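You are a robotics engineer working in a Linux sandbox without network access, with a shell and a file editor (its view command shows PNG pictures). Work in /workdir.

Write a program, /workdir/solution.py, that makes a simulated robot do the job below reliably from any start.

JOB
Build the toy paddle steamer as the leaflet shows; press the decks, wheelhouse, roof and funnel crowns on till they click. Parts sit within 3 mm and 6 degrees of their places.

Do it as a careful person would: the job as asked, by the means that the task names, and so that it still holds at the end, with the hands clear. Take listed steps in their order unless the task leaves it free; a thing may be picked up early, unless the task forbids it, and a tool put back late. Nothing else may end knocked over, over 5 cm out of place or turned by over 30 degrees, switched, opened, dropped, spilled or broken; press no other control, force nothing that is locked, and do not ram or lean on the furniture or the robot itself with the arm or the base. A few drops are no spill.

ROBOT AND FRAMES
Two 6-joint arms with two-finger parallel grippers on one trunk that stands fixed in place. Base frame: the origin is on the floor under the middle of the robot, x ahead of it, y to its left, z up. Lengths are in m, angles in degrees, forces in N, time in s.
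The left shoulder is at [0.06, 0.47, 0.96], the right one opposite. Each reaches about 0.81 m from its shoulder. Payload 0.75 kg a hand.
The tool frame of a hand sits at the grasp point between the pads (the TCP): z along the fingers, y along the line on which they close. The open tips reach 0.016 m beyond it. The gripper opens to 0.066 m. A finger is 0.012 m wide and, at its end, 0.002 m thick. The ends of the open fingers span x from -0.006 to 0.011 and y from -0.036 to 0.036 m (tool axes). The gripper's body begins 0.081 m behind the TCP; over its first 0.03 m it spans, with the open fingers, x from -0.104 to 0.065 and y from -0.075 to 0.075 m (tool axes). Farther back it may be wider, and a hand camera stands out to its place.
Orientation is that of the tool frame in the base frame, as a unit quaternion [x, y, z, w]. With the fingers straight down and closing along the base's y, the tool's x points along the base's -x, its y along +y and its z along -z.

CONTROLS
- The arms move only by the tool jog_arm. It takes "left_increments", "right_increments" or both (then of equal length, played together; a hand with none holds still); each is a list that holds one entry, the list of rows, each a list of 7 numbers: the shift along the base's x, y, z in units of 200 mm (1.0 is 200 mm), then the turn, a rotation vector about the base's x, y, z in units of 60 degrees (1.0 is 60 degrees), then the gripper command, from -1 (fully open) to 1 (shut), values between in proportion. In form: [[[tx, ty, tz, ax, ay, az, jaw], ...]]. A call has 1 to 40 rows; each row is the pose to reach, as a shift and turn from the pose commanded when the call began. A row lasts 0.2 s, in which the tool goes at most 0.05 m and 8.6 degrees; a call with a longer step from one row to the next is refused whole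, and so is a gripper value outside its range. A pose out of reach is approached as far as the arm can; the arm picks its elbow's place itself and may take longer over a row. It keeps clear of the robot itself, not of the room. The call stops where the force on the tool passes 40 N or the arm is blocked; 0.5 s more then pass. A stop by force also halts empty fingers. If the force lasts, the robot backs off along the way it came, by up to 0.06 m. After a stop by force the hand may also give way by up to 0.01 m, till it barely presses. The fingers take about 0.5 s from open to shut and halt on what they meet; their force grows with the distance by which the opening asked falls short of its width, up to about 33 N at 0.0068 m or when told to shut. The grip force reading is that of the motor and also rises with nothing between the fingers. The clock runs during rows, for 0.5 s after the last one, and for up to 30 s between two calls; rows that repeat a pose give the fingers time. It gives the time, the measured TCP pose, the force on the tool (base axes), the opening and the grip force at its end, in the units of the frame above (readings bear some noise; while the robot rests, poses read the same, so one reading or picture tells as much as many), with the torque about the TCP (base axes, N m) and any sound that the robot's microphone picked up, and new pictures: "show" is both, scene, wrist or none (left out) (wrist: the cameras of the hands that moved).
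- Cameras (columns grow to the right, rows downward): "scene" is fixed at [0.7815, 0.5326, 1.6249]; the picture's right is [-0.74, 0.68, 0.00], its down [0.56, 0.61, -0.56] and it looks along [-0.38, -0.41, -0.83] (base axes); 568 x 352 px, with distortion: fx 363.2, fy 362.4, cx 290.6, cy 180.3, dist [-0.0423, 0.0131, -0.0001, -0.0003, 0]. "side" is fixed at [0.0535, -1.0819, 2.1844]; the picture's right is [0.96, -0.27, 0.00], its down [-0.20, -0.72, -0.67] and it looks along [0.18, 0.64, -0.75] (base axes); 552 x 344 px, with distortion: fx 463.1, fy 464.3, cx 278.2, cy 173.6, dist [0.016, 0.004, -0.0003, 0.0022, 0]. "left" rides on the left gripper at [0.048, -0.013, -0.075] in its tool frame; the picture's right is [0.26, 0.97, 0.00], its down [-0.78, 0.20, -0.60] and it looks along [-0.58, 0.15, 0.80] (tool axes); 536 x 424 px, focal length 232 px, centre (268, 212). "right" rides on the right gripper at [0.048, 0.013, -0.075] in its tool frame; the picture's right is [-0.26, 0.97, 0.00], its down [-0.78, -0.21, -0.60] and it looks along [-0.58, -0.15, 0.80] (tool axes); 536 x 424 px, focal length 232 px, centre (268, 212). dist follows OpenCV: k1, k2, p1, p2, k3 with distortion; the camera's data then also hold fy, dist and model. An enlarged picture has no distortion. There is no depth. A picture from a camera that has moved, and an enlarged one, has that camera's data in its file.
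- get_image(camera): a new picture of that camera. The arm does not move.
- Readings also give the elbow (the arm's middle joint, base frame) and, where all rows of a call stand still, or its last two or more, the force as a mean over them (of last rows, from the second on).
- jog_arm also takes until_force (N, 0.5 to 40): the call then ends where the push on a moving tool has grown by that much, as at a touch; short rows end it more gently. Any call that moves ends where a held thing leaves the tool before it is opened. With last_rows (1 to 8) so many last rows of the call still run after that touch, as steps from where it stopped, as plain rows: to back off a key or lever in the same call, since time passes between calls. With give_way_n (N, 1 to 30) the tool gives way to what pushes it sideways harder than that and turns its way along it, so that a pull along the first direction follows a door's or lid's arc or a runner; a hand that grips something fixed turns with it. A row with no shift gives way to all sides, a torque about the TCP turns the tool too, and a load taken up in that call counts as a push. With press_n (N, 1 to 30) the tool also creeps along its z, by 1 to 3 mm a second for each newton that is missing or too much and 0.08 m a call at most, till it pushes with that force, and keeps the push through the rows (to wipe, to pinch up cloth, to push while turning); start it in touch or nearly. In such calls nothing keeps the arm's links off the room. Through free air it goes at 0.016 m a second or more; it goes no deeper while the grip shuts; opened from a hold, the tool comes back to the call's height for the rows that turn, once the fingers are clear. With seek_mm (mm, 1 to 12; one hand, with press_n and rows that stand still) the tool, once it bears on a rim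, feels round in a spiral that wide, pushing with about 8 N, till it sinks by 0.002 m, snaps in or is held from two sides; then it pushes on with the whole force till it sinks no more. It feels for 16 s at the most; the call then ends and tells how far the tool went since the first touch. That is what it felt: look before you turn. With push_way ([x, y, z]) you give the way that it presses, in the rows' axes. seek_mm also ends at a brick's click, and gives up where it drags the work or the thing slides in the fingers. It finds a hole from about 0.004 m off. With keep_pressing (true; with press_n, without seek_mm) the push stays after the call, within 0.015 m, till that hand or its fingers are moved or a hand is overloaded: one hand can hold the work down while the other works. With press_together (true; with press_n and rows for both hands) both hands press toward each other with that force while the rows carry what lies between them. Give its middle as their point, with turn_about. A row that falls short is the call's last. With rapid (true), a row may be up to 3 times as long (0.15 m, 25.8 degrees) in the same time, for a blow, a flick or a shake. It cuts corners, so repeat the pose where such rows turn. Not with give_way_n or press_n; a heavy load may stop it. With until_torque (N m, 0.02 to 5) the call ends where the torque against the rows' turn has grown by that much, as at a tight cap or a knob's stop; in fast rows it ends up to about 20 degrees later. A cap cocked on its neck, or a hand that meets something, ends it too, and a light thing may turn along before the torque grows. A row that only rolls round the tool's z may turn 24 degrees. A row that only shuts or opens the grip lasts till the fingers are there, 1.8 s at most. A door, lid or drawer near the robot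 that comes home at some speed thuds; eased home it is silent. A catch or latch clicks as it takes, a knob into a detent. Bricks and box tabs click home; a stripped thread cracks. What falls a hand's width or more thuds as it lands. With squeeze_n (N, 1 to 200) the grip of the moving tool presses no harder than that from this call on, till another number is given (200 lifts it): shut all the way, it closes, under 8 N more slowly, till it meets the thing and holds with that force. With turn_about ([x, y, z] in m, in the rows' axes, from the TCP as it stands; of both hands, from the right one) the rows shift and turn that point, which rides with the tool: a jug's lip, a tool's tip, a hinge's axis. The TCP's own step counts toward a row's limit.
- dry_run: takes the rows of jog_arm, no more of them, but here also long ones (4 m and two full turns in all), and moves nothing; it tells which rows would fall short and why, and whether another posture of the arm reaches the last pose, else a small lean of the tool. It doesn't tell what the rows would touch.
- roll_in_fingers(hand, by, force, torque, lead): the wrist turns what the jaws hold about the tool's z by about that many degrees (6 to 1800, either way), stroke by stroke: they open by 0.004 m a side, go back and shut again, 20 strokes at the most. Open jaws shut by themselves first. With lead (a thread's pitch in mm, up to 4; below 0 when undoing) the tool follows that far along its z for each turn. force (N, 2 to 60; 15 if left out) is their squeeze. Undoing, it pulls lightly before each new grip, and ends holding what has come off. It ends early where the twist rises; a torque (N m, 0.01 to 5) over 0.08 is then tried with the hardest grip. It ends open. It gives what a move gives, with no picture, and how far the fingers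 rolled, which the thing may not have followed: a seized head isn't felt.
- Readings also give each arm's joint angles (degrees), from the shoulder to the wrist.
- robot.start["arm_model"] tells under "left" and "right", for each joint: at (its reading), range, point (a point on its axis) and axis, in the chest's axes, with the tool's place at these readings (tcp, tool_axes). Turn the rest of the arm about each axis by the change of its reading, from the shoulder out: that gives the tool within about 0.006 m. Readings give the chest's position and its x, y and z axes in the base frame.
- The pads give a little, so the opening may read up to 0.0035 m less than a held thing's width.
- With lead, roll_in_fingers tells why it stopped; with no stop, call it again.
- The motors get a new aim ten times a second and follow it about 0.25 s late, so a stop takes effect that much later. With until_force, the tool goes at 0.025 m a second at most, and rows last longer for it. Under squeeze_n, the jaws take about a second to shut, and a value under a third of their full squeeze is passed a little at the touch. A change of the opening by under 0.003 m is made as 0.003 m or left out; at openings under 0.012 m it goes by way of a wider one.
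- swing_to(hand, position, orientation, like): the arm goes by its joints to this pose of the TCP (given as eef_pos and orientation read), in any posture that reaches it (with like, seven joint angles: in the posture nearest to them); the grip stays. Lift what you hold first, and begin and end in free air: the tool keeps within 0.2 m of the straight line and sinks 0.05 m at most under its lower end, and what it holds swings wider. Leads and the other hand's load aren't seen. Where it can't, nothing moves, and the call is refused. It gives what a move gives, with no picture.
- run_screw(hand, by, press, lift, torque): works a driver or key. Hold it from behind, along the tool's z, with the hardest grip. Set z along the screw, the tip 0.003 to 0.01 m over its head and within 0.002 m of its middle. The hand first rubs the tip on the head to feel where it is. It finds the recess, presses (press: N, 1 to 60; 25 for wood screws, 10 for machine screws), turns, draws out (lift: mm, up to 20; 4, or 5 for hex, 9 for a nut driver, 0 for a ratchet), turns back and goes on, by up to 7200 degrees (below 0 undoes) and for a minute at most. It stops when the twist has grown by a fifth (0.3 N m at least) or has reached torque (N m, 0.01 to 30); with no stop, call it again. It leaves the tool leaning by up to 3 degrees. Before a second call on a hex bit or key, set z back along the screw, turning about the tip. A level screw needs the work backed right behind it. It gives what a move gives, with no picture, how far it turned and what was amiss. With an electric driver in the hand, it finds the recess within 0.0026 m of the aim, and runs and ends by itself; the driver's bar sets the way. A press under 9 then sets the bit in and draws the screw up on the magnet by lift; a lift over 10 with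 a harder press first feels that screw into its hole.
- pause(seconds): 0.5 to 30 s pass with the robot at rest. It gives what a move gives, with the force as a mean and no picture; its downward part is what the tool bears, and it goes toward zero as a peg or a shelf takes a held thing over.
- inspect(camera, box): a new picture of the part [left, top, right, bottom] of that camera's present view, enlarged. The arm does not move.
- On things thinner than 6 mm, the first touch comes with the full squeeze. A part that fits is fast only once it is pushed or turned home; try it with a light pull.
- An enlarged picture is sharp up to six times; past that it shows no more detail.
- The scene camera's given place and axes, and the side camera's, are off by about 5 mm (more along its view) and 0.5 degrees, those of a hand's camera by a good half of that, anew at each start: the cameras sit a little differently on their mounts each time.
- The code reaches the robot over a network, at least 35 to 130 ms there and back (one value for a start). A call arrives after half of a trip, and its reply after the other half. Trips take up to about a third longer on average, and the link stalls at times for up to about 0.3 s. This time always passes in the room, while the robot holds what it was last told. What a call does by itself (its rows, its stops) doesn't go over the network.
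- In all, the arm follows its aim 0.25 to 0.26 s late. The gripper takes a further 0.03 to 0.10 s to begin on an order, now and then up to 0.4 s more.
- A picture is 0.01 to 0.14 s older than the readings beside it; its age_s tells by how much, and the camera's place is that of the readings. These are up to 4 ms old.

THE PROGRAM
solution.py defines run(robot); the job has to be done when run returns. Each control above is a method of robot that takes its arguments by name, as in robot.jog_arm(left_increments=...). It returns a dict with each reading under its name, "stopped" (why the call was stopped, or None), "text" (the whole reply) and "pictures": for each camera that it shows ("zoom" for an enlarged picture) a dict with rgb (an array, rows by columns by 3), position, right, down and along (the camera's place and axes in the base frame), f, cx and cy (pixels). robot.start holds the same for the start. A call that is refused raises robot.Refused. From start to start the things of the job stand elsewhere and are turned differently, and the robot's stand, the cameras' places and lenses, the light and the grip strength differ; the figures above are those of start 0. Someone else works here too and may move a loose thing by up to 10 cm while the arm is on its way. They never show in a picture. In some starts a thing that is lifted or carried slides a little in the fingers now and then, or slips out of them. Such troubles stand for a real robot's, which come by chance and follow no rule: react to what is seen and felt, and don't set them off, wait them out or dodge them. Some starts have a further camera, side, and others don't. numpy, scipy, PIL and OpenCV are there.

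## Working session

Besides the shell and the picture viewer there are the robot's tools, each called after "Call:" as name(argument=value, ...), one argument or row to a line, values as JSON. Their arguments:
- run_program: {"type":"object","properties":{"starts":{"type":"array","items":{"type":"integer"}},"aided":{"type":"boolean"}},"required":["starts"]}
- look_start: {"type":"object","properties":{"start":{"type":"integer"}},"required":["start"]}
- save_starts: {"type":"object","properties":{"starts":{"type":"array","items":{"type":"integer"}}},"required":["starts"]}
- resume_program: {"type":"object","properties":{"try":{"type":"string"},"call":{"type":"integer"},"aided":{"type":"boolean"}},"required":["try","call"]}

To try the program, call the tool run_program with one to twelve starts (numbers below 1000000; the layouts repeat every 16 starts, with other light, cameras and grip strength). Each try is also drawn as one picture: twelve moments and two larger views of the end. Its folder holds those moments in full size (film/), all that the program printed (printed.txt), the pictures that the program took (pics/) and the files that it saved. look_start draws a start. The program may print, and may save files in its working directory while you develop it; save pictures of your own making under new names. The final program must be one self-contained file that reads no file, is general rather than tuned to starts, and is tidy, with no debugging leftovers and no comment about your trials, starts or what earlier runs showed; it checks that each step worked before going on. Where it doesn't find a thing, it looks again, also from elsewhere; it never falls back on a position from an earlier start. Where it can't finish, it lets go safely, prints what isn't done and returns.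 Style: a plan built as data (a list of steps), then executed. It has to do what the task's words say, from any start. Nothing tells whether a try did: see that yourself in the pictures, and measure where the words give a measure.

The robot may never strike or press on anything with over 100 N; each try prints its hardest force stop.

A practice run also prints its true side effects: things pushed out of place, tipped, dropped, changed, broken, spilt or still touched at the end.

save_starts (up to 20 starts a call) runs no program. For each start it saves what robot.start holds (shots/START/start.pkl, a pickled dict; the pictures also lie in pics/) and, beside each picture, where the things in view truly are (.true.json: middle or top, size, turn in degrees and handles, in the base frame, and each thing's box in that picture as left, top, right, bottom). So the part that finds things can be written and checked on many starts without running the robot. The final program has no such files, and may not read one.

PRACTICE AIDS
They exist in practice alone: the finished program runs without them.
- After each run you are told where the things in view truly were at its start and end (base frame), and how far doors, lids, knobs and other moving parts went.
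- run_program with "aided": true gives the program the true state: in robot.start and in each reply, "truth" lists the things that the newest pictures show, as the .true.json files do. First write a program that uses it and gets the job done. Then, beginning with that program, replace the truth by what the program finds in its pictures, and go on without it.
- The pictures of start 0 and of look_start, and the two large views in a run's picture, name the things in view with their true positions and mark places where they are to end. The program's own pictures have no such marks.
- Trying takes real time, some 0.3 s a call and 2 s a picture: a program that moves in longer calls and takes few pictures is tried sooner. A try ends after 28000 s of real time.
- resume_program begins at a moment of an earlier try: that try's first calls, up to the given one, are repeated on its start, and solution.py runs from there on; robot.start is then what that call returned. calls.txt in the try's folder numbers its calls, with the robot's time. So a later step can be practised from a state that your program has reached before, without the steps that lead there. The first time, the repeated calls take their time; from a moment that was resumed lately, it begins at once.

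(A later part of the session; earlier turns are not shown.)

```bash
cd /workdir && cat src/a_geom.py src/b_solids.py
```

```text
import contextlib
import functools
import itertools
import math
from dataclasses import dataclass, field, replace

import cv2
import numpy as np
from scipy import ndimage
from scipy.sparse import csgraph
from scipy.spatial import ConvexHull
from scipy.spatial.transform import Rotation

MM = 0.001
DEG = math.pi / 180
X, Y, Z = np.eye(3)


# ---------------------------------------------------------------- rigid motions

def turn(vector):
    """The rotation matrix of a rotation vector (radians)."""
    return cv2.Rodrigues(np.asarray(vector, float))[0]


def turn_vector(rotation):
    return cv2.Rodrigues(np.ascontiguousarray(rotation))[0].ravel()


def frame(position=(0, 0, 0), rotation=np.eye(3)):
    """One pose or a stack of them."""
    pose = np.zeros(max(np.shape(position)[:-1], rotation.shape[:-2], key=len) + (4, 4))
    pose[..., :3, :3], pose[..., :3, 3], pose[..., 3, 3] = rotation, position, 1
    return pose


def at(x=0, y=0, z=0, yaw=0):
    """A level pose, given in millimetres and degrees."""
    return frame(np.array([x, y, z]) * MM, turn(Z * yaw * DEG))


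def inverse(pose):
    return frame(-pose[:3, 3] @ pose[:3, :3], pose[:3, :3].T)


def carry(pose, points):
    return points @ pose[:3, :3].T + pose[:3, 3]


def carry_all(poses, points):
    return points @ poses[..., :3, :3].swapaxes(-1, -2) + poses[..., None, :3, 3]


def shifted(pose, shift):
    return frame(pose[..., :3, 3] + shift, pose[..., :3, :3])


def nudged(pose, twist):
    """The pose shifted by twist[:3] and turned about its own origin by twist[3:]."""
    return frame(pose[:3, 3] + twist[:3], turn(twist[3:]) @ pose[:3, :3])


def twist_between(start, end):
    return np.r_[end[:3, 3] - start[:3, 3], turn_vector(end[:3, :3] @ start[:3, :3].T)]


def lever(offset):
    """The matrix that restates a twist at a point lying `offset` away."""
    matrix = np.eye(6)
    matrix[:3, 3:] = np.cross(offset, np.eye(3))
    return matrix


def in_axes(rotation):
    """The matrix that rotates both halves of a twist."""
    return np.kron(np.eye(2), rotation)


def spread(x, y, z, roll, pitch, yaw):
    """The covariance of a twist with these deviations (millimetres and degrees)."""
    return np.diag((np.array([x, y, z, roll, pitch, yaw]) * np.repeat([MM, DEG], 3)) ** 2)


def length(vectors):
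    return np.sqrt(np.sum(np.square(vectors), axis=-1))


def unit(vectors):
    return vectors / np.maximum(length(vectors), 1e-12)[..., None]


def angle_between(a, b):
    return math.acos(np.clip(unit(a) @ unit(b), -1, 1))
from a_geom import *


# ---------------------------------------------------------------- solids

class Loft:
    """A convex body through a stack of outlines with equally many corners (mm)."""

    def __init__(self, outlines):
        self.outlines = np.array(outlines, float) * MM
        self.corners = self.outlines.reshape(-1, 3)
        planes = ConvexHull(self.corners).equations
        planes = planes[np.unique(planes.round(4), axis=0, return_index=True)[1]]
        self.normals, self.offsets = planes[:, :3], planes[:, 3]
        self.middle = (self.corners.min(0) + self.corners.max(0)) / 2
        self.radius = length(self.corners - self.middle).max()

    def segments(self, eye):
        """The lines that can show as edges from `eye`, as pairs of end points."""
        rims = np.stack([self.outlines, np.roll(self.outlines, -1, 1)], 2)
        return np.concatenate([rims.reshape(-1, 2, 3), self.uprights(eye).reshape(-1, 2, 3)])

    def uprights(self, eye):
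        return np.stack([self.outlines[:-1], self.outlines[1:]], 2)

    def encloses(self, points):
        return (points @ self.normals.T + self.offsets < 0).all(1)

    def cross(self, eye, rays):
        """Where the rays enter and leave the body, and through which faces."""
        slope = rays @ self.normals.T + 1e-12
        reach = -(self.normals @ eye + self.offsets) / slope
        entries = np.where(slope < 0, reach, -np.inf)
        exits = np.where(slope > 0, reach, np.inf)
        face_in, face_out, rows = entries.argmax(1), exits.argmin(1), np.arange(len(rays))
        return entries[rows, face_in], exits[rows, face_out], face_in, face_out


class Lathe(Loft):
    """A convex body turned about an upright axis, from a profile of (radius, height)."""

    def __init__(self, profile, x=0, y=0):
        angles = np.arange(24) * math.tau / 24
        circle = np.stack([np.cos(angles), np.sin(angles), 0 * angles], 1) * 1.007
        super().__init__([circle * r + (x, y, z) for r, z in profile])
        self.profile = np.array(profile, float) * MM
        self.axis = np.array([x, y]) * MM

    def uprights(self, eye):
        pairs = np.stack([self.profile[:-1], self.profile[1:]], 1)
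        r, z = pairs[..., 0], pairs[..., 1]
        away = eye[:2] - self.axis
        at_eye = r[:, 0] + (r[:, 1] - r[:, 0]) * (eye[2] - z[:, 0]) / (z[:, 1] - z[:, 0])
        half = np.arccos(np.clip(at_eye / (length(away) + 1e-9), -1, 1))
        angle = (math.atan2(away[1], away[0]) + np.stack([half, -half]))[..., None]
        return np.stack([self.axis[0] + r * np.cos(angle), self.axis[1] + r * np.sin(angle),
                         z + 0 * angle], -1)


def prism(polygon, bottom, top):
    return Loft([[(x, y, z) for x, y in polygon] for z in (bottom, top)])


def block(size_x, size_y, bottom, top, x=0, y=0, bevel=0):
    """A box about (x, y) whose top edges may be bevelled."""
    levels = [(0, bottom), (0, top - bevel), (bevel, top)] if bevel else [(0, bottom), (0, top)]
    return Loft([[(x + i * (size_x / 2 - cut), y + j * (size_y / 2 - cut), z)
                  for i, j in ((1, 1), (-1, 1), (-1, -1), (1, -1))] for cut, z in levels])


def peg(radius, bottom, top, x=0, y=0, bevel=0):
    """A cylinder about (x, y) whose top edge may be bevelled."""
    tip = [(radius, top - bevel), (radius - bevel, top)] if bevel else [(radius, top)]
    return Lathe([(radius, bottom)] + tip, x, y)


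def bore(radius, bottom, top, x=0, y=0, sink=1):
    """The two bodies that make up a hole with a countersunk mouth."""
    return [peg(radius, bottom - 0.01, top - sink + 0.01, x, y),
            Lathe([(radius, top - sink), (radius + sink, top + 0.01)], x, y)]


def plate(polygon, near, far):
    """A polygon in (x, z), drawn out along y."""
    return Loft([[(x, y, z) for x, z in polygon] for y in (near, far)])


def mirrored(half):
    """The polygon that has this half and its mirror image about the x axis."""
    return list(half) + [(x, -y) for x, y in reversed(half)]


@dataclass
class Solid:
    colour: str
    body: Loft
    holes: list = field(default_factory=list)
    exact: bool = True      # whether its edges are known well enough to measure by

    def moved(self, pose, exact):
        body, *holes = (Loft(carry(pose, loft.outlines) / MM) for loft in [self.body] + self.holes)
        return Solid(self.colour, body, holes, exact and self.exact)

    def hit(self, eye, rays):
        """How far along each ray the solid is met (inf if not), and its normal there."""
        depth, end, face, _ = self.body.cross(eye, rays)
        normal = self.body.normals[face]
        voids = []
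        for hole in self.holes:
            near = np.flatnonzero(passing(eye, rays, hole.middle, hole.radius) & (depth < end))
            if len(near):
                voids.append((hole, near, *hole.cross(eye, rays[near])))
        for hole, near, start, stop, _, face in voids + voids[-2::-1]:
            inside = (start <= depth[near]) & (depth[near] < stop)
            depth[near[inside]] = stop[inside]
            normal[near[inside]] = -hole.normals[face[inside]]
        return np.where((depth < end) & (depth > 0), depth, np.inf), normal


def passing(eye, rays, middle, radius):
    """Which unit rays from `eye` pass through a ball."""
    offset = middle - eye
    return offset @ offset - np.maximum(rays @ offset, 0) ** 2 < radius ** 2


def dotted(segments, spacing):
    """Points spread along segments: the segment of each, and how far along it lies."""
    counts = np.ceil(length(segments[:, 1] - segments[:, 0]) / spacing - 0.05).astype(int)
    which = np.repeat(np.arange(len(segments)), counts)
    return which, (np.arange(len(which)) - (np.cumsum(counts) - counts)[which] + 0.5) / counts[which]


class Shape:
    """A rigid thing made of solids."""

    def __init__(self, *solids):
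        self.solids = solids
        corners = np.concatenate([solid.body.corners for solid in solids])
        self.corners = corners[ConvexHull(corners).vertices]
        self.middle = (corners.min(0) + corners.max(0)) / 2
        self.radius = length(corners - self.middle).max()
        self.girth = np.median(np.ptp(corners, axis=0))

    def segments(self, eye):
        return np.concatenate([loft.segments(eye) for solid in self.solids if solid.exact
                               for loft in [solid.body] + solid.holes])

    def contains(self, points):
        """Whether any of the points lies within the shape."""
        for solid in self.solids:
            inside = points[length(points - solid.body.middle) < solid.body.radius]
            inside = inside[solid.body.encloses(inside)]
            for hole in solid.holes if len(inside) else ():
                inside = inside[~hole.encloses(inside)]
            if len(inside):
                return True
        return False


def cast(placed, rays):
    """Trace unit rays from the origin to (shape, pose) pairs.

    Gives each ray's depth, the index of the pair met (or -1), its colour and its normal.
    """
    depth, owner = np.full(len(rays), np.inf), np.full(len(rays), -1)
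    colour, normal = np.full(len(rays), 'table', 'U8'), np.zeros_like(rays)
    for index, (shape, pose) in enumerate(placed):
        near = np.flatnonzero(passing(np.zeros(3), rays, carry(pose, shape.middle), shape.radius))
        eye, local = -pose[:3, 3] @ pose[:3, :3], rays[near] @ pose[:3, :3]
        for solid in shape.solids if len(near) else ():
            some = np.flatnonzero(passing(eye, local, solid.body.middle, solid.body.radius))
            if len(some):
                reach, facing = solid.hit(eye, local[some])
                first = reach < depth[near[some]]
                rows = near[some[first]]
                depth[rows], owner[rows], colour[rows] = reach[first], index, solid.colour
                normal[rows] = facing[first] @ pose[:3, :3].T
    return depth, owner, colour, normal
```

```bash
cd /workdir && cat src/c_parts.py
```

```text
from b_solids import *


# ---------------------------------------------------------------- the kit (millimetres)

def pocket(size_x, size_y, x):
    mouth = Loft([[(x + i * (size_x / 2 + cut), j * (size_y / 2 + cut), z)
                   for i, j in ((1, 1), (-1, 1), (-1, -1), (1, -1))] for cut, z in ((0, 10.5), (1.5, 12.01))])
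    return Solid('red', block(size_x + 6, size_y + 6, 4, 12, x), [block(size_x, size_y, 4, 10.51, x), mouth])


def outrigger(near, far):
    cuts = ([(-127.5, 33), (-120.5, 33), (-117.5, 36.01), (-130.5, 36.01)],
            [(-127.5, 24.5), (-120.5, 24.5), (-120.5, 33.01), (-127.5, 33.01)])
    return Solid('red', block(46, far - near, 16, 36, -117, (near + far) / 2),
                 [plate(cut, near - 0.01, far + 0.01) for cut in cuts])


def hull_shape():
    rim = np.array(mirrored([(-94, 34.6), (-92.8, 35.8), (70, 35.9), (78, 35.1), (88, 32.5), (98, 29.7),
                             (108, 26), (116, 21.3), (124, 15), (135, 5.4), (137, 1.6)]))
    inward = unit(np.roll(rim, -1, 0) - rim)[:, ::-1] * (1, -1)
    before = np.roll(inward, 1, 0)
    inward = (inward + before) / (1 + np.sum(inward * before, 1))[:, None]
    body = Loft([[(x, y, z) for x, y in rim + cut * inward] for cut, z in ((1, 0), (0, 1), (0, 35.15), (0.85, 36))])
    recess = prism(mirrored([(-89.1, 29.4), (68.3, 29.4), (80.7, 17.2)]), 28, 36.01)
    return Shape(Solid('red', body, [recess, block(154.8, 52, 4, 28.01, -8.3), peg(4.6, 22, 36.01, 94)]),
                 Solid('red', peg(4.5, 36, 48, 120, bevel=1)), pocket(44.8, 22.8, -56), pocket(56.8, 18.8, 32),
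                 outrigger(26.6, 34.6), outrigger(-34.6, -26.6))


def pillar_holes(x, top):
    return [body for i in (-59, 59) for y in (-19, 19) for body in
            bore(3.7, 1, top, x + i, y, 1.2) + [Lathe([(4.9, -0.01), (3.7, 1)], x + i, y)]]


def ring_shape():
    around = np.radians([-90, -50, -15, 15, 50, 90])
    return Shape(Solid('striped', Lathe(list(zip(9.3 + 3.8 * np.cos(around), 4 + 4 * np.sin(around)))),
                       [Lathe([(9.3, -0.01), (6.3, 1.3)]), peg(5.5, 1.29, 6.71), Lathe([(6.3, 6.7), (9.3, 8.01)])]))


def wheel_shape():
    blade = np.array(mirrored([(25, 1.3), (-25, 1.3)]))
    return Shape(Solid('steel', peg(2.9, -35, 35)),
                 Solid('orange', peg(18.7, -24.7, -21.6)), Solid('orange', peg(18.7, 21.6, 24.7)),
                 *[Solid('orange', prism(blade @ turn(Z * k * 45 * DEG)[:2, :2], -24, 24)) for k in range(4)])


def rack_shape():
    holes = [peg(4.4, 10, 18.01, 45 * k, -44.2) for k in range(4)] + [peg(4.7, 4, 18.01)]
    return Shape(Solid('beech', block(184, 84, 0, 18, 68, -22), holes),
                 Solid('beech', peg(2.5, 18, 31.6, 75)), Solid('beech', peg(3, 18, 29.6, 130)))


SHAPES = dict(
    hull=hull_shape(), rack=rack_shape(), ring=ring_shape(), wheel=wheel_shape(),
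    motor=Shape(Solid('grey', block(44, 22, 19.9, 20)), Solid('dusk', block(44, 22, 0, 19.9)),
                *[Solid('cream', peg(r, 20, 20.5, x), exact=False) for x, r in ((0, 9), (12.7, 4), (-12.7, 4))]),
    ballast=Shape(Solid('steel', block(56, 18, 13.9, 14)), Solid('dusk', block(56, 18, 0, 13.9))),
    main=Shape(Solid('cream', prism(mirrored([(-84, 29), (72, 29), (84, 17)]), 0, 8), pillar_holes(-5, 8)),
               Solid('white', block(69.4, 33.4, 8, 17.4, -5, bevel=1.5))),
    saloon=Shape(Solid('blue', block(76, 40, 0, 26), [block(70, 34, -0.01, 26.01)])),
    pillar=Shape(Solid('pale', peg(6.1, 7.3, 32.7)), Solid('pale', peg(3.5, 32.7, 40, bevel=1.1)),
                 Solid('pale', Lathe([(2.4, 0), (3.5, 1.1), (3.5, 7.3)]))),
    upper=Shape(Solid('white', block(138, 56, 0, 7, bevel=0.7), pillar_holes(0, 7)),
                Solid('white', block(21.4, 31.4, 7, 13, 35, bevel=1.5)),
                Solid('white', peg(5, 7, 20, -37, bevel=1)), Solid('white', peg(5, 7, 20, -3, bevel=1))),
    funnel=Shape(Solid('yellow', peg(9.45, 0, 26.5), [peg(5.15, -0.01, 26.51)]),
                 Solid('red', peg(9.65, 26.5, 32), [peg(9.45, 26.49, 32.01)]),
                 Solid('yellow', peg(9.45, 26.5, 44), bore(5.15, 26.5, 44, sink=0.9))),
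    house=Shape(Solid('teal', block(28, 38, 0, 24), [block(22, 32, -0.01, 24.01)])),
    crown=Shape(Solid('black', peg(13, 0, 12.7), bore(5.4, 7, 12.7, sink=2.4) + [peg(9.8, -0.01, 7)])),
    roof=Shape(Solid('red', block(34, 44, 6.1, 9.7, bevel=0.5)), Solid('red', block(21.4, 31.4, 0, 6.1)),
               Solid('yellow', peg(6.1, 9.7, 20, bevel=2))),
    mast=Shape(Solid('brown', peg(6, 14, 76)), Solid('brown', peg(3, 76, 94, bevel=0.9)),
               Solid('brown', peg(4.2, 0, 14))),
    flag=Shape(Solid('green', peg(6.4, 0, 18), bore(3.2, 0, 18)),
               Solid('green', plate([(-5.9, 1.3), (-31.8, 9), (-5.9, 16.7)], -1.2, 1.2))),
)


def pinches(width, heading, heights, places=((0, 0, 0),), cost=0):
    """Ways to pinch a part at these heights, the best first, and at these (x, y, cost).

    The heading is that of the closing line: None for any, 'up' for along the part's upright.
    """
    return [((x, y, z), heading, width, cost + extra + 0.6 * rank)
            for rank, z in enumerate(heights) for x, y, extra in places]


class Kind:
    """A sort of part.

    `symmetry` turns about its upright look alike, and so does a `reversible` one upside down.
    It rests with its direction `up` upward, at first `lifts` above the table.
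    """

    def __init__(self, name, shape, colour, pinches=(), symmetry=1, reversible=False, up=(0, 0, 1), lifts=(0,)):
        self.name, self.shape, self.colour = name, SHAPES.get(shape, shape), colour
        self.pinches, self.symmetry, self.up, self.lifts = pinches, symmetry, up, lifts
        self.palette = list(dict.fromkeys(['table', colour] + [solid.colour for solid in self.shape.solids]))
        overs = [at(), frame(2 * Z * self.shape.middle[2], turn(X * math.pi))][:1 + reversible]
        self.turns = np.array([over @ at(yaw=360 * k / symmetry) for over in overs for k in range(symmetry)])

    def rests(self):
        """Every direction of the part that can point up while it lies on the table."""
        planes, ups = ConvexHull(self.shape.corners - self.shape.corners.mean(0)).equations, [self.up]
        for plane in planes[np.argsort(-planes[:, 3])]:
            balanced = (planes[:, :3] @ (-plane[3] * plane[:3]) + planes[:, 3]).max() < 1e-6
            lowest = planes[planes[:, :3] @ plane[:3] > 0.95, 3].max() < plane[3] + 0.01 * MM
            if balanced and lowest and (self.turns[:, :3, :3] @ -plane[:3] @ np.transpose(ups)).max() < 0.75:
                ups.append(tuple(-plane[:3]))
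        return tuple(ups)

    def distinct(self, rotations, tolerance):
        """These rotations of the part, without those that look like an earlier one."""
        kept = np.zeros((0, 3, 3))
        for rotation in rotations:
            if not (np.einsum('aij,bij->ab', kept, rotation @ self.turns[:, :3, :3]) > 1 + 2 * math.cos(tolerance)).any():
                kept = np.concatenate([kept, rotation[None]])
        return kept

    def doubles(self, pose):
        """This pose and those others of about the same bulk that could be taken for it."""
        corners, middle = self.shape.corners, self.shape.middle
        size, quarters = np.ptp(corners, axis=0), sorted(Rotation.create_group('O').as_matrix(), key=lambda r: -r.trace())
        quarters = [r for r in quarters if (abs(r) @ size / size).max() < 1.45 and (r[2, 2] > 0.9 or size.max() < 0.2)]
        poses = pose @ frame(middle, self.distinct(quarters, 20 * DEG)) @ frame(-middle)
        lowest = carry_all(poses, corners)[..., 2].min(1)
        return shifted(poses, np.outer(lowest[0] - lowest, Z))


ROUND = 24
HULL = Kind('hull', 'hull', 'red',
            pinches(10, 90, [19], [(x, y, abs(x - 10) / 40) for x in (-25, 10, 45) for y in (31, -31)]))
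RACK = Kind('rack', 'rack', 'beech')
MOTOR = Kind('motor', 'motor', 'grey', pinches(22, 90, [10, 12.5, 15]) + pinches(44, 0, [10], cost=3), 2)
BALLAST = Kind('ballast', 'ballast', 'steel', pinches(18, 90, [7, 9, 11]) + pinches(56, 0, [7], cost=4), 2, True)
MAIN_DECK = Kind('main deck', 'main', 'cream',
                 pinches(33.4, 90, [11, 12.3, 13.6], [(-3, 0, 0), (-27, 0, 1), (17, 0, 1)]))
WHEEL = Kind('paddle wheel', 'wheel', 'orange', pinches(49.4, 'up', [0], [(9.2, 3.8, 0), (12, 5, 0.7)]), 8, True,
             up=(0.924, 0.383, 0))
SALOON = Kind('saloon', 'saloon', 'blue', pinches(40, 90, [13, 17], [(0, 0, 0), (20, 0, 1), (-20, 0, 1)])
              + pinches(3, 0, [17], [(36.5, 0, 5), (-36.5, 0, 5)]), 2, True)
PILLAR = Kind('pillar', 'pillar', 'pale', pinches(12.2, 90, [23, 27, 19]), ROUND, True)
UPPER_DECK = Kind('upper deck', 'upper', 'white',
                  pinches(10, None, [11, 13], [(-3, 0, 0), (-37, 0, 3)]) + pinches(31.4, 90, [10.5], [(35, 0, 3)]))
FUNNEL = Kind('funnel', 'funnel', 'yellow', pinches(19, 90, [30, 22, 36]), ROUND)
WHEELHOUSE = Kind('wheelhouse', 'house', 'teal', pinches(38, 90, [12, 17]) + pinches(28, 0, [12, 17]), 2, True)
CROWN = Kind('crown', 'crown', 'black', pinches(26, 90, [5.5, 7.5]), ROUND)
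ROOF = Kind('roof', 'roof', 'red', pinches(12.2, None, [13, 15]) + pinches(44, 90, [6.5], cost=1), 2)
MAST = Kind('mast', 'mast', 'brown', pinches(11.6, 90, [58, 45]), ROUND, lifts=(4,))
RING = Kind('life ring', 'ring', 'striped', pinches(26, 90, [2.5, 4, 5]), ROUND, True, lifts=(25,))
FLAG = Kind('flag', 'flag', 'green',
            pinches(2.4, 90, [8], [(-17, 0, 0), (-21, 0, 0.6)]) + pinches(12.8, None, [8, 11], cost=4)
            + pinches(12.8, 25, [9], [(1.35, -2.9, 8)]) + pinches(12.8, -25, [9], [(1.35, 2.9, 8)])
            + pinches(18, 'up', [9]), 1, True, lifts=(0, 8, 17.5))

# What lies on the table, in the order in which it is easiest to find.
KIT = [HULL, MAIN_DECK, WHEEL, UPPER_DECK, ROOF, FUNNEL, FUNNEL, MAST, RING, RACK, SALOON, WHEELHOUSE,
       BALLAST, MOTOR, PILLAR, PILLAR, PILLAR, PILLAR, CROWN, CROWN, FLAG]


# ---------------------------------------------------------------- the leaflet

@dataclass(eq=False)
class Step:
    """Fit a part of some kind to an earlier one."""
    name: str
    kind: Kind
    onto: str
    seat: np.ndarray        # the part's pose on that one
    depth: float            # how far it goes in (mm)
    click: bool = False     # whether it has to be pressed home
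    drop: float = 0         # how far above its seat it is let go (mm)
    force: float = 30       # the most that it is pressed with while it is held (N)


PLAN = [
    Step('motor', MOTOR, 'hull', at(-56, 0, 4), 8),
    Step('ballast', BALLAST, 'hull', at(32, 0, 4), 8, drop=3),
    Step('main deck', MAIN_DECK, 'hull', at(-4.2, 0, 28), 8, click=True, force=40),
    Step('paddle wheel', WHEEL, 'hull', at(-124, 0, 27.5) @ frame(rotation=turn(X * 90 * DEG)) @ at(yaw=67.5), 11,
         drop=3, force=5),
    Step('saloon', SALOON, 'main deck', at(-5, 0, 8), 9.4),
    Step('aft port pillar', PILLAR, 'main deck', at(-64, 19, 0.7), 7.3),
    Step('aft starboard pillar', PILLAR, 'main deck', at(-64, -19, 0.7), 7.3),
    Step('forward port pillar', PILLAR, 'main deck', at(54, 19, 0.7), 7.3),
    Step('forward starboard pillar', PILLAR, 'main deck', at(54, -19, 0.7), 7.3),
    Step('upper deck', UPPER_DECK, 'main deck', at(-5, 0, 34), 6.7, click=True, force=40),
    Step('aft funnel', FUNNEL, 'upper deck', at(-37, 0, 7), 13),
    Step('forward funnel', FUNNEL, 'upper deck', at(-3, 0, 7), 13),
    Step('wheelhouse', WHEELHOUSE, 'upper deck', at(35, 0, 7), 6, click=True),
    Step('aft crown', CROWN, 'aft funnel', at(0, 0, 37), 7, click=True),
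    Step('forward crown', CROWN, 'forward funnel', at(0, 0, 37), 7, click=True),
    Step('roof', ROOF, 'wheelhouse', at(0, 0, 18), 6, click=True, force=40),
    Step('mast', MAST, 'hull', at(94, 0, 22), 14),
    Step('life ring', RING, 'hull', at(120, 0, 36), 12, drop=2),
    Step('flag', FLAG, 'mast', at(0, 0, 76), 18, drop=0.5, force=5),
]

# Where each part belongs in the hull's frame.
BERTHS = functools.reduce(lambda berths, step: berths | {step.name: berths[step.onto] @ step.seat}, PLAN, {'hull': at()})
```

```bash
cd /workdir && cat src/d_sight.py src/e_belief.py
```

```text
from c_parts import *


# ---------------------------------------------------------------- pictures

WOOD = np.array([0.80, 0.69, 0.53], np.float32)     # the table's colour once balanced

# Ranges of hue (degrees), saturation and value in a balanced picture.
COLOURS = {
    'table': ((27, 38), (0.26, 0.56), (0.25, 1.20)),
    'beech': ((26, 38), (0.36, 0.72), (0.25, 1.20)),
    'red': ((-15, 10), (0.40, 1.00), (0.14, 1.30)),
    'orange': ((13, 27), (0.68, 1.00), (0.22, 1.30)),
    'yellow': ((35, 58), (0.64, 1.00), (0.25, 1.40)),
    'cream': ((42, 58), (0.41, 0.85), (0.40, 1.40)),
    'green': ((85, 142), (0.33, 1.00), (0.12, 1.20)),
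    'teal': ((152, 198), (0.30, 1.00), (0.12, 1.20)),
    'blue': ((208, 242), (0.35, 1.00), (0.14, 1.30)),
    'brown': ((16, 27), (0.60, 0.95), (0.18, 0.68)),
    'white': ((-180, 180), (0.00, 0.21), (0.50, 2.00)),
    'pale': ((-180, 180), (0.00, 0.28), (0.45, 2.00)),
    'steel': ((-180, 180), (0.00, 0.17), (0.45, 2.00)),
    'grey': ((-180, 180), (0.00, 0.22), (0.18, 0.62)),
    'dusk': ((-180, 180), (0.00, 1.00), (0.00, 0.50)),
    'black': ((-180, 180), (0.00, 1.00), (0.00, 0.28)),
}


def misfit(colour, hsv):
    """How far each of these pixels lies outside a colour's range; 1 is clearly outside."""
    if colour == 'striped':
        return np.minimum(misfit('orange', hsv), misfit('white', hsv))
    (h0, h1), (s0, s1), (v0, v1) = COLOURS[colour]
    hue = 180 - abs(180 - abs(hsv[..., 0] - (h0 + h1) / 2)) - (h1 - h0) / 2
    saturation = np.maximum(s0 - hsv[..., 1], hsv[..., 1] - s1)
    value = np.maximum(v0 - hsv[..., 2], hsv[..., 2] - v1)
    return np.maximum(hue / 4, np.maximum(saturation, value) / 0.08).clip(0)


def likeness(colour, hsv):
    """How well (0 to 1) each of these pixels passes for a colour."""
    return (1 - misfit(colour, hsv)).clip(0)


def camera_pose(picture):
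    axes = np.array([picture['right'], picture['down'], picture['along']], float).T
    return frame(picture['position'], turn(turn_vector(axes)))


def wood_colour(picture):
    """The colour that the table has in a picture which shows much of it."""
    pixels = picture['rgb'][::4, ::4].astype(np.float32) / 255
    hue, saturation, value = cv2.split(cv2.cvtColor(pixels, cv2.COLOR_RGB2HSV))
    wooden = (abs(hue - 39) < 17) & (abs(saturation - 0.33) < 0.19) & (value > 0.35)
    return np.median(pixels[wooden & (value >= np.percentile(value[wooden], 30))], axis=0)


def sharpened(whole, tiles):
    """A picture at twice its size, with (box, enlarged picture) tiles pasted in."""
    rgb = cv2.resize(whole['rgb'], None, fx=2, fy=2, interpolation=cv2.INTER_CUBIC)
    for (left, top, right, bottom), tile in tiles:
        part = rgb[2 * top:2 * bottom, 2 * left:2 * right]
        part[:] = np.minimum(cv2.resize(tile['rgb'], part.shape[1::-1]) * (part.mean() / tile['rgb'].mean()), 255)
    return dict(whole, rgb=rgb, **{key: 2 * whole[key] for key in ('f', 'cx', 'cy')})


class Picture:
    """A hand camera's picture, colour-balanced on the table's wood."""

    def __init__(self, picture, wood):
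        self.focal = picture['f']
        self.centre = np.array([picture['cx'], picture['cy']]) - 0.5
        raw = cv2.GaussianBlur(picture['rgb'].astype(np.float32) / 255, (0, 0), 0.8)
        self.size = np.array(raw.shape[1::-1])
        self.rgb = raw * (WOOD / wood)

    def hsv(self):
        return cv2.cvtColor(self.rgb, cv2.COLOR_RGB2HSV)

    def map_of(self, colour):
        """How well each pixel passes for a colour, its surroundings considered."""
        like = likeness(colour, self.hsv)
        if colour == 'striped':
            for stripe in ('orange', 'white'):
                like *= ndimage.maximum_filter(like * likeness(stripe, self.hsv), round(self.focal / 12))
            like = ndimage.grey_closing(like, 5)
        if colour == 'pale':
            around = cv2.medianBlur((self.hsv[..., 1] * 255).astype(np.uint8), min(round(self.focal / 5) | 1, 255))
            like *= np.clip((np.minimum(around / 255, 0.4) - self.hsv[..., 1] - 0.035) / 0.05, 0, 1)
        return like

    def project(self, points):
        """The pixels of points given in the camera's frame."""
        return points[..., :2] / np.maximum(points[..., 2:], 0.005) * self.focal + self.centre

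    def rays(self, pixels):
        flat = (pixels - self.centre) / self.focal
        return unit(np.concatenate([flat, np.ones_like(flat[..., :1])], -1))

    def shows(self, pixels, border=3):
        return ((pixels >= border) & (pixels <= self.size - 1 - border)).all(-1)

    def sample(self, pixels):
        return cv2.remap(self.rgb, pixels.astype(np.float32), None, cv2.INTER_LINEAR,
                         borderMode=cv2.BORDER_REPLICATE)


# ---------------------------------------------------------------- fitting a shape to edges

class Outline:
    """Points on the edges that a shape would show; poses are in the camera's frame."""

    def __init__(self, picture, shape, pose, others):
        segments = shape.segments(-pose[:3, 3] @ pose[:3, :3])
        distance = length(carry(pose, shape.middle))
        which, along = dotted(segments, max(shape.radius / 45, 1 * MM, 3 * distance / picture.focal))
        step = segments[which, 1] - segments[which, 0]
        local = segments[which, 0] + along[:, None] * step
        points = carry(pose, local)
        placed = [(shape, pose)] + others
        rows = np.flatnonzero(picture.shows(picture.project(points)))
        step = unit(step) @ pose[:3, :3].T
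        grazing = 1 / np.maximum(length(np.cross(step, unit(points))), 0.25)
        rows = rows[cast(placed, unit(points[rows]))[0] > length(points[rows]) - 1.3 * MM * grazing[rows]]
        points, step, count = points[rows], step[rows], len(rows)
        pixels = picture.project(points)
        tangent = unit(picture.project(points + step * 0.1 * MM) - pixels)
        across = tangent[:, ::-1] * (1, -1)
        gap = np.maximum(0.4 * MM * picture.focal / points[:, 2:], 1.3)
        sides = np.concatenate([pixels - gap * across, pixels + gap * across])
        depth, owner, colour, normal = (
            values.reshape(2, count, *values.shape[1:]) for values in cast(placed, picture.rays(sides)))
        depth = np.minimum(depth, 9) - length(points)
        slack = (1.5 * MM + 4 * gap[:, 0] * points[:, 2] / picture.focal) * grazing[rows]
        rim = (colour[0] != colour[1]) | (owner[0] != owner[1])
        crease = (np.sum(normal[0] * normal[1], -1) < 0.8) | (abs(depth[0] - depth[1]) > slack)
        own = ((owner == 0) & (abs(depth) < 1.5 * slack)).any(0)
        covered = ((owner > 0) & (depth < -slack)).any(0)
        keep = (rim | crease) & own & ~covered
        self.which, self.along = which[rows][keep], along[rows][keep]
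        self.local, self.pixels, self.across = local[rows][keep], pixels[keep], across[keep]
        self.colours = colour[:, keep]
        self.contrast = self.colours[0] != self.colours[1]

    def evidence(self, picture, reach):
        """For each point, how much each offset across the edge looks like that edge.

        Gives the scores (zero but at gradient peaks) and the offsets' sub-pixel places.
        """
        steps = np.arange(-reach - 3, reach + 4)
        grid = self.pixels[:, None] + steps[:, None] * self.across[:, None]
        along = (self.across[:, ::-1] * (1, -1))[:, None]
        rgb = (picture.sample(grid - along) + picture.sample(grid + along)) / 2
        slope = length(rgb[:, 2:] - rgb[:, :-2])
        before, here, after = slope[:, 1:-3], slope[:, 2:-2], slope[:, 3:-1]
        peak = (here >= before) & (here > after)
        place = steps[3:-3] + np.where(peak, (after - before) / (4 * here - 2 * (before + after) + 1e-9), 0)
        hsv = cv2.cvtColor(rgb, cv2.COLOR_RGB2HSV)
        misfits = np.zeros((2,) + rgb.shape[:2])
        for colour in set(self.colours.ravel()):
            for side, chosen in enumerate(self.colours == colour):
                misfits[side, chosen] = misfit(colour, hsv[chosen])
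        own = np.minimum([misfits[0, :, :-6], misfits[1, :, 6:]], [misfits[0, :, 1:-5], misfits[1, :, 5:-1]])
        beyond = np.stack([misfits[0, :, 6:], misfits[1, :, :-6]])
        distinct = (beyond - own).clip(0, 1) * (1 - own / 6)
        like = np.where(self.contrast[:, None], np.maximum(1 - own, distinct), 1 - own / 3).clip(0)
        like = np.where((self.colours == 'table')[..., None], np.maximum(like, 0.7 * beyond[::-1].clip(0, 1)), like)
        fitting = np.prod(0.15 + 0.85 * like, 0)
        strength = here ** 2 / (here ** 2 + 0.045 ** 2)
        return peak * strength * fitting * np.where(self.contrast, 1, 0.6)[:, None], place

    def offsets(self, picture, pose):
        """The points' offsets across their edges at this pose, and the rates by twist."""
        points = carry(pose, self.local)
        offset = np.sum((picture.project(points) - self.pixels) * self.across, 1)
        depth = points[:, 2:]
        rate = np.c_[self.across, -np.sum(self.across * points[:, :2] / depth, 1)] * picture.focal / depth
        return offset, np.c_[rate, np.cross(points - pose[:3, 3], rate)]


@dataclass
class Fit:
    pose: np.ndarray            # in the camera's frame
    information: np.ndarray     # what the edges tell about a twist of that pose
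    pull: np.ndarray            # and which way they pull it
    quality: float              # the share of the outline that was found
    closeness: float            # the share that it matches exactly
    outline: Outline


DRAWS = np.random.default_rng(0).standard_normal((5, 400, 6))


def root(covariance):
    values, vectors = np.linalg.eigh(covariance)
    return vectors * np.sqrt(np.maximum(values, 1e-14))


def best_draw(score, rates, start):
    """The whitened twist near `start` under which the outline meets most evidence."""
    reach = score.shape[1] // 2
    rows = np.arange(0, len(score), 1 + len(score) // 200)
    score, rates = score[rows], rates[rows]
    steps = np.arange(-reach, reach + 1)
    best, mean, scatter = start, start, np.eye(6) * 1.2
    for draws in DRAWS:
        blur = max(1.0, 0.35 * np.median(length(rates @ scatter)))
        kernel = np.exp(-0.5 * ((steps[:, None] - steps) / blur) ** 2)
        soft = np.pad((score ** 3 @ kernel ** 3) ** (1 / 3), ((0, 0), (1, 1)))
        tries = np.vstack([best, mean + draws @ scatter.T])
        columns = np.clip(np.rint((tries - start) @ rates.T).astype(int) + reach + 1, 0, 2 * reach + 2)
        merit = soft[np.arange(len(rows)), columns].mean(1) - 0.004 * np.sum(tries ** 2, 1)
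        elite = tries[np.argsort(-merit)[:20]]
        best, mean = elite[0], elite[:8].mean(0)
        scatter = root((elite - mean).T @ (elite - mean) / len(elite) + 0.03 * scatter @ scatter.T)
    return best


def damped(score, misses, tolerance):
    """The edges' scores, lowered the more the farther they lie from where they should."""
    return score / (1 + (misses / tolerance[:, None]) ** 2 / 2) ** 2


def fit_shape(picture, shape, pose, covariance, others):
    """Fit a shape to the picture's edges, from a pose known to within `covariance`."""
    scale = root(covariance)
    state = np.zeros(6)
    for coarse in (True, True, False):
        outline = Outline(picture, shape, nudged(pose, scale @ state), others)
        if len(outline.local) < 12:
            return None
        rates = outline.offsets(picture, nudged(pose, scale @ state))[1] @ scale
        doubt = np.percentile(length(rates), 80)
        score, place = outline.evidence(picture, int(np.clip(3 * doubt + 4, 6, 60)) if coarse else 6)
        if coarse:
            state = best_draw(score, rates, state)
        sharp, lenient = np.hypot(0.35, np.outer((0.12, 0.3), MM * picture.focal / carry(pose, outline.local)[:, 2]))
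        rows = np.arange(len(score))
        for width in (4, 3, 2, 1.5, 1.5):
            offset, rates = outline.offsets(picture, nudged(pose, scale @ state))
            misses = place - offset[:, None]
            merits = damped(score, misses, width * sharp)
            miss, merit = misses[rows, merits.argmax(1)], merits.max(1)
            weight = merit / sharp ** 2 / (1 + merit.sum() / 30)
            information, pull = rates.T @ (rates * weight[:, None]), rates.T @ (weight * miss)
            change = np.linalg.solve(scale.T @ information @ scale + np.eye(6), scale.T @ pull - state)
            state = state + change
        if np.percentile(abs(offset), 90) < 2.5:
            break
    outline.merit, outline.miss = merit, miss  # DEV
    shares = np.minimum([damped(score, misses, 1.5 * lenient).max(1) / 0.3, merit / 0.4], 1)
    quality, closeness = np.average(shares, 1, np.where(outline.contrast, 1, 0.3))
    return Fit(nudged(pose, scale @ state), information, pull - information @ scale @ change, quality, closeness, outline)
from d_sight import *


# ---------------------------------------------------------------- arm kinematics

SHOULDERS = {'left': np.array([0.06, 0.47, 0.96]), 'right': np.array([0.06, -0.47, 0.96])}
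AXES = (Z, Y, Y, X, Y, X)
LINKS = np.array([(0, 0, 0), (0.05955, 0, 0.3), (0.3, 0, 0), (0, 0, 0), (0, 0, 0), (0.1998, 0, 0)])
TOOL_AXES = np.array([[0, 0, 1.0], [0, 1, 0], [-1, 0, 0]])


def forward(angles):
    """The tool's pose from the shoulder at these joint angles, and its twist for each joint's turn."""
    point, rotation, axes, points = np.zeros(3), np.eye(3), [], []
    for axis, angle, link in zip(AXES, angles, LINKS):
        axes.append(rotation @ axis)
        points.append(point)
        rotation = rotation @ turn(axis * angle)
        point = point + rotation @ link
    return frame(point, rotation @ TOOL_AXES), np.c_[np.cross(axes, point - points), axes].T


def joints_for(poses):
    """The joint angles for one tool pose or a stack of them; NaN where out of reach."""
    wrist = poses[..., :3, 3] - LINKS[5, 0] * poses[..., :3, 2]
    span, upper, fore = length(wrist), length(LINKS[1]), LINKS[2, 0]
    crook = math.atan2(LINKS[1, 0], LINKS[1, 2])
    with np.errstate(invalid='ignore'):
        bend = np.arccos((span ** 2 - upper ** 2 - fore ** 2) / (2 * upper * fore))
        rise = np.arccos((span ** 2 + upper ** 2 - fore ** 2) / (2 * span * upper))
    waist = np.arctan2(wrist[..., 1], wrist[..., 0])
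    shoulder = math.pi / 2 - crook - rise - np.arcsin(wrist[..., 2] / span)
    elbow = bend + crook - math.pi / 2
    dip = shoulder + elbow
    ahead = np.stack([np.cos(waist) * np.cos(dip), np.sin(waist) * np.cos(dip), -np.sin(dip)], -1)
    beside = np.stack([-np.sin(waist), np.cos(waist), 0 * waist], -1)
    rest = np.stack([ahead, beside, np.cross(ahead, beside)], -2) @ poses[..., :3, :3] @ TOOL_AXES.T
    return np.stack([waist, shoulder, elbow,
                     np.arctan2(rest[..., 1, 0], -rest[..., 2, 0]),
                     np.arccos(np.clip(rest[..., 0, 0], -1, 1)),
                     np.arctan2(rest[..., 0, 1], rest[..., 0, 2])], -1)


# ---------------------------------------------------------------- what is believed

class Belief:
    """One Kalman filter over the arms' errors, the table's height and all things' poses."""

    def __init__(self):
        self.mean, self.covariance = np.zeros(0), np.zeros((0, 0))

    def new_slot(self):
        self.mean, self.covariance = np.pad(self.mean, (0, 6)), np.pad(self.covariance, (0, 6))
        return slice(len(self.mean) - 6, len(self.mean))

    def reset(self, slot, covariance):
        self.mean[slot] = self.covariance[slot] = self.covariance[:, slot] = 0
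        self.covariance[slot, slot] = covariance

    def absorb(self, observer, node, pose, information, pull=np.zeros(6)):
        """Take in a measurement of the node's pose in the observer's frame."""
        prior = self.mean
        for _ in range(2):
            expected, rates = node.seen_from(observer)
            shared = self.covariance @ rates.T
            gain = shared @ np.linalg.inv(np.eye(6) + information @ rates @ shared)
            miss = twist_between(pose, expected) + rates @ (prior - self.mean)
            self.mean = prior + gain @ (pull - information @ miss)
        reduced = self.covariance - gain @ information @ shared.T
        self.covariance = (reduced + reduced.T) / 2


class Node:
    """A frame whose pose in its parent's frame is a base pose and an uncertain twist."""

    def __init__(self, belief, parent, base, covariance):
        self.belief, self.slot = belief, belief.new_slot()
        self.put(parent, base, covariance)

    def put(self, parent, base, covariance):
        self.parent, self.base = parent, base
        self.belief.reset(self.slot, covariance)

    @property
    def local(self):
        return nudged(self.base, self.belief.mean[self.slot])

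    @property
    def pose(self):
        return self.parent.pose @ self.local if self.parent else self.local

    def rates(self):
        """The frame's twist for a change of each entry of the belief."""
        rates = np.zeros((6, len(self.belief.mean)))
        if not self.parent:
            rates[:, self.slot] = np.eye(6)
            return rates
        rotation = self.parent.pose[:3, :3]
        rates[:, self.slot] = in_axes(rotation)
        return rates + lever(rotation @ self.local[:3, 3]) @ self.parent.rates()

    def seen_from(self, other):
        """The frame's pose in another frame, and the rates of that."""
        own, theirs = self.pose, other.pose
        rates = self.rates() - lever(own[:3, 3] - theirs[:3, 3]) @ other.rates()
        return inverse(theirs) @ own, in_axes(theirs[:3, :3].T) @ rates

    def doubt_from(self, other):
        """The frame's pose in another frame, and the covariance of that."""
        pose, rates = self.seen_from(other)
        return pose, rates @ self.belief.covariance @ rates.T

    def loosen(self, covariance):
        self.belief.covariance[self.slot, self.slot] += covariance

    def fade(self, share, covariance):
        """Forget this share of what is known about the twist, which then has `covariance`."""
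        belief, keep = self.belief, math.sqrt(1 - share)
        belief.mean[self.slot] *= keep
        belief.covariance[self.slot] *= keep
        belief.covariance[:, self.slot] *= keep
        self.loosen(covariance * share)

    def attach(self, parent):
        """From now on ride with another frame, from the present pose."""
        pose, rates = self.seen_from(parent)
        shared = rates @ self.belief.covariance
        self.parent, self.base = parent, pose
        self.belief.mean[self.slot] = 0
        self.belief.covariance[self.slot], self.belief.covariance[:, self.slot] = shared, shared.T
        self.belief.covariance[self.slot, self.slot] = shared @ rates.T


class Linkage(Node):
    """An arm's tool frame: its joints stand at their readings plus uncertain offsets."""

    def __init__(self, belief, shoulder):
        super().__init__(belief, shoulder, None, np.diag((np.array([0.7, 0.5, 0.6, 2, 1.7, 2.5]) * DEG) ** 2))
        self.angles, self.cache = np.zeros(6), (None, None)

    @property
    def offsets(self):
        return self.belief.mean[self.slot]

    def solved(self):
        angles = self.angles + self.offsets
        if not np.array_equal(angles, self.cache[0]):
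            self.cache = angles, forward(angles)
        return self.cache[1]

    @property
    def local(self):
        return self.solved()[0]

    def rates(self):
        rates = super().rates()
        rates[:, self.slot] = rates[:, self.slot] @ self.solved()[1]
        return rates
```

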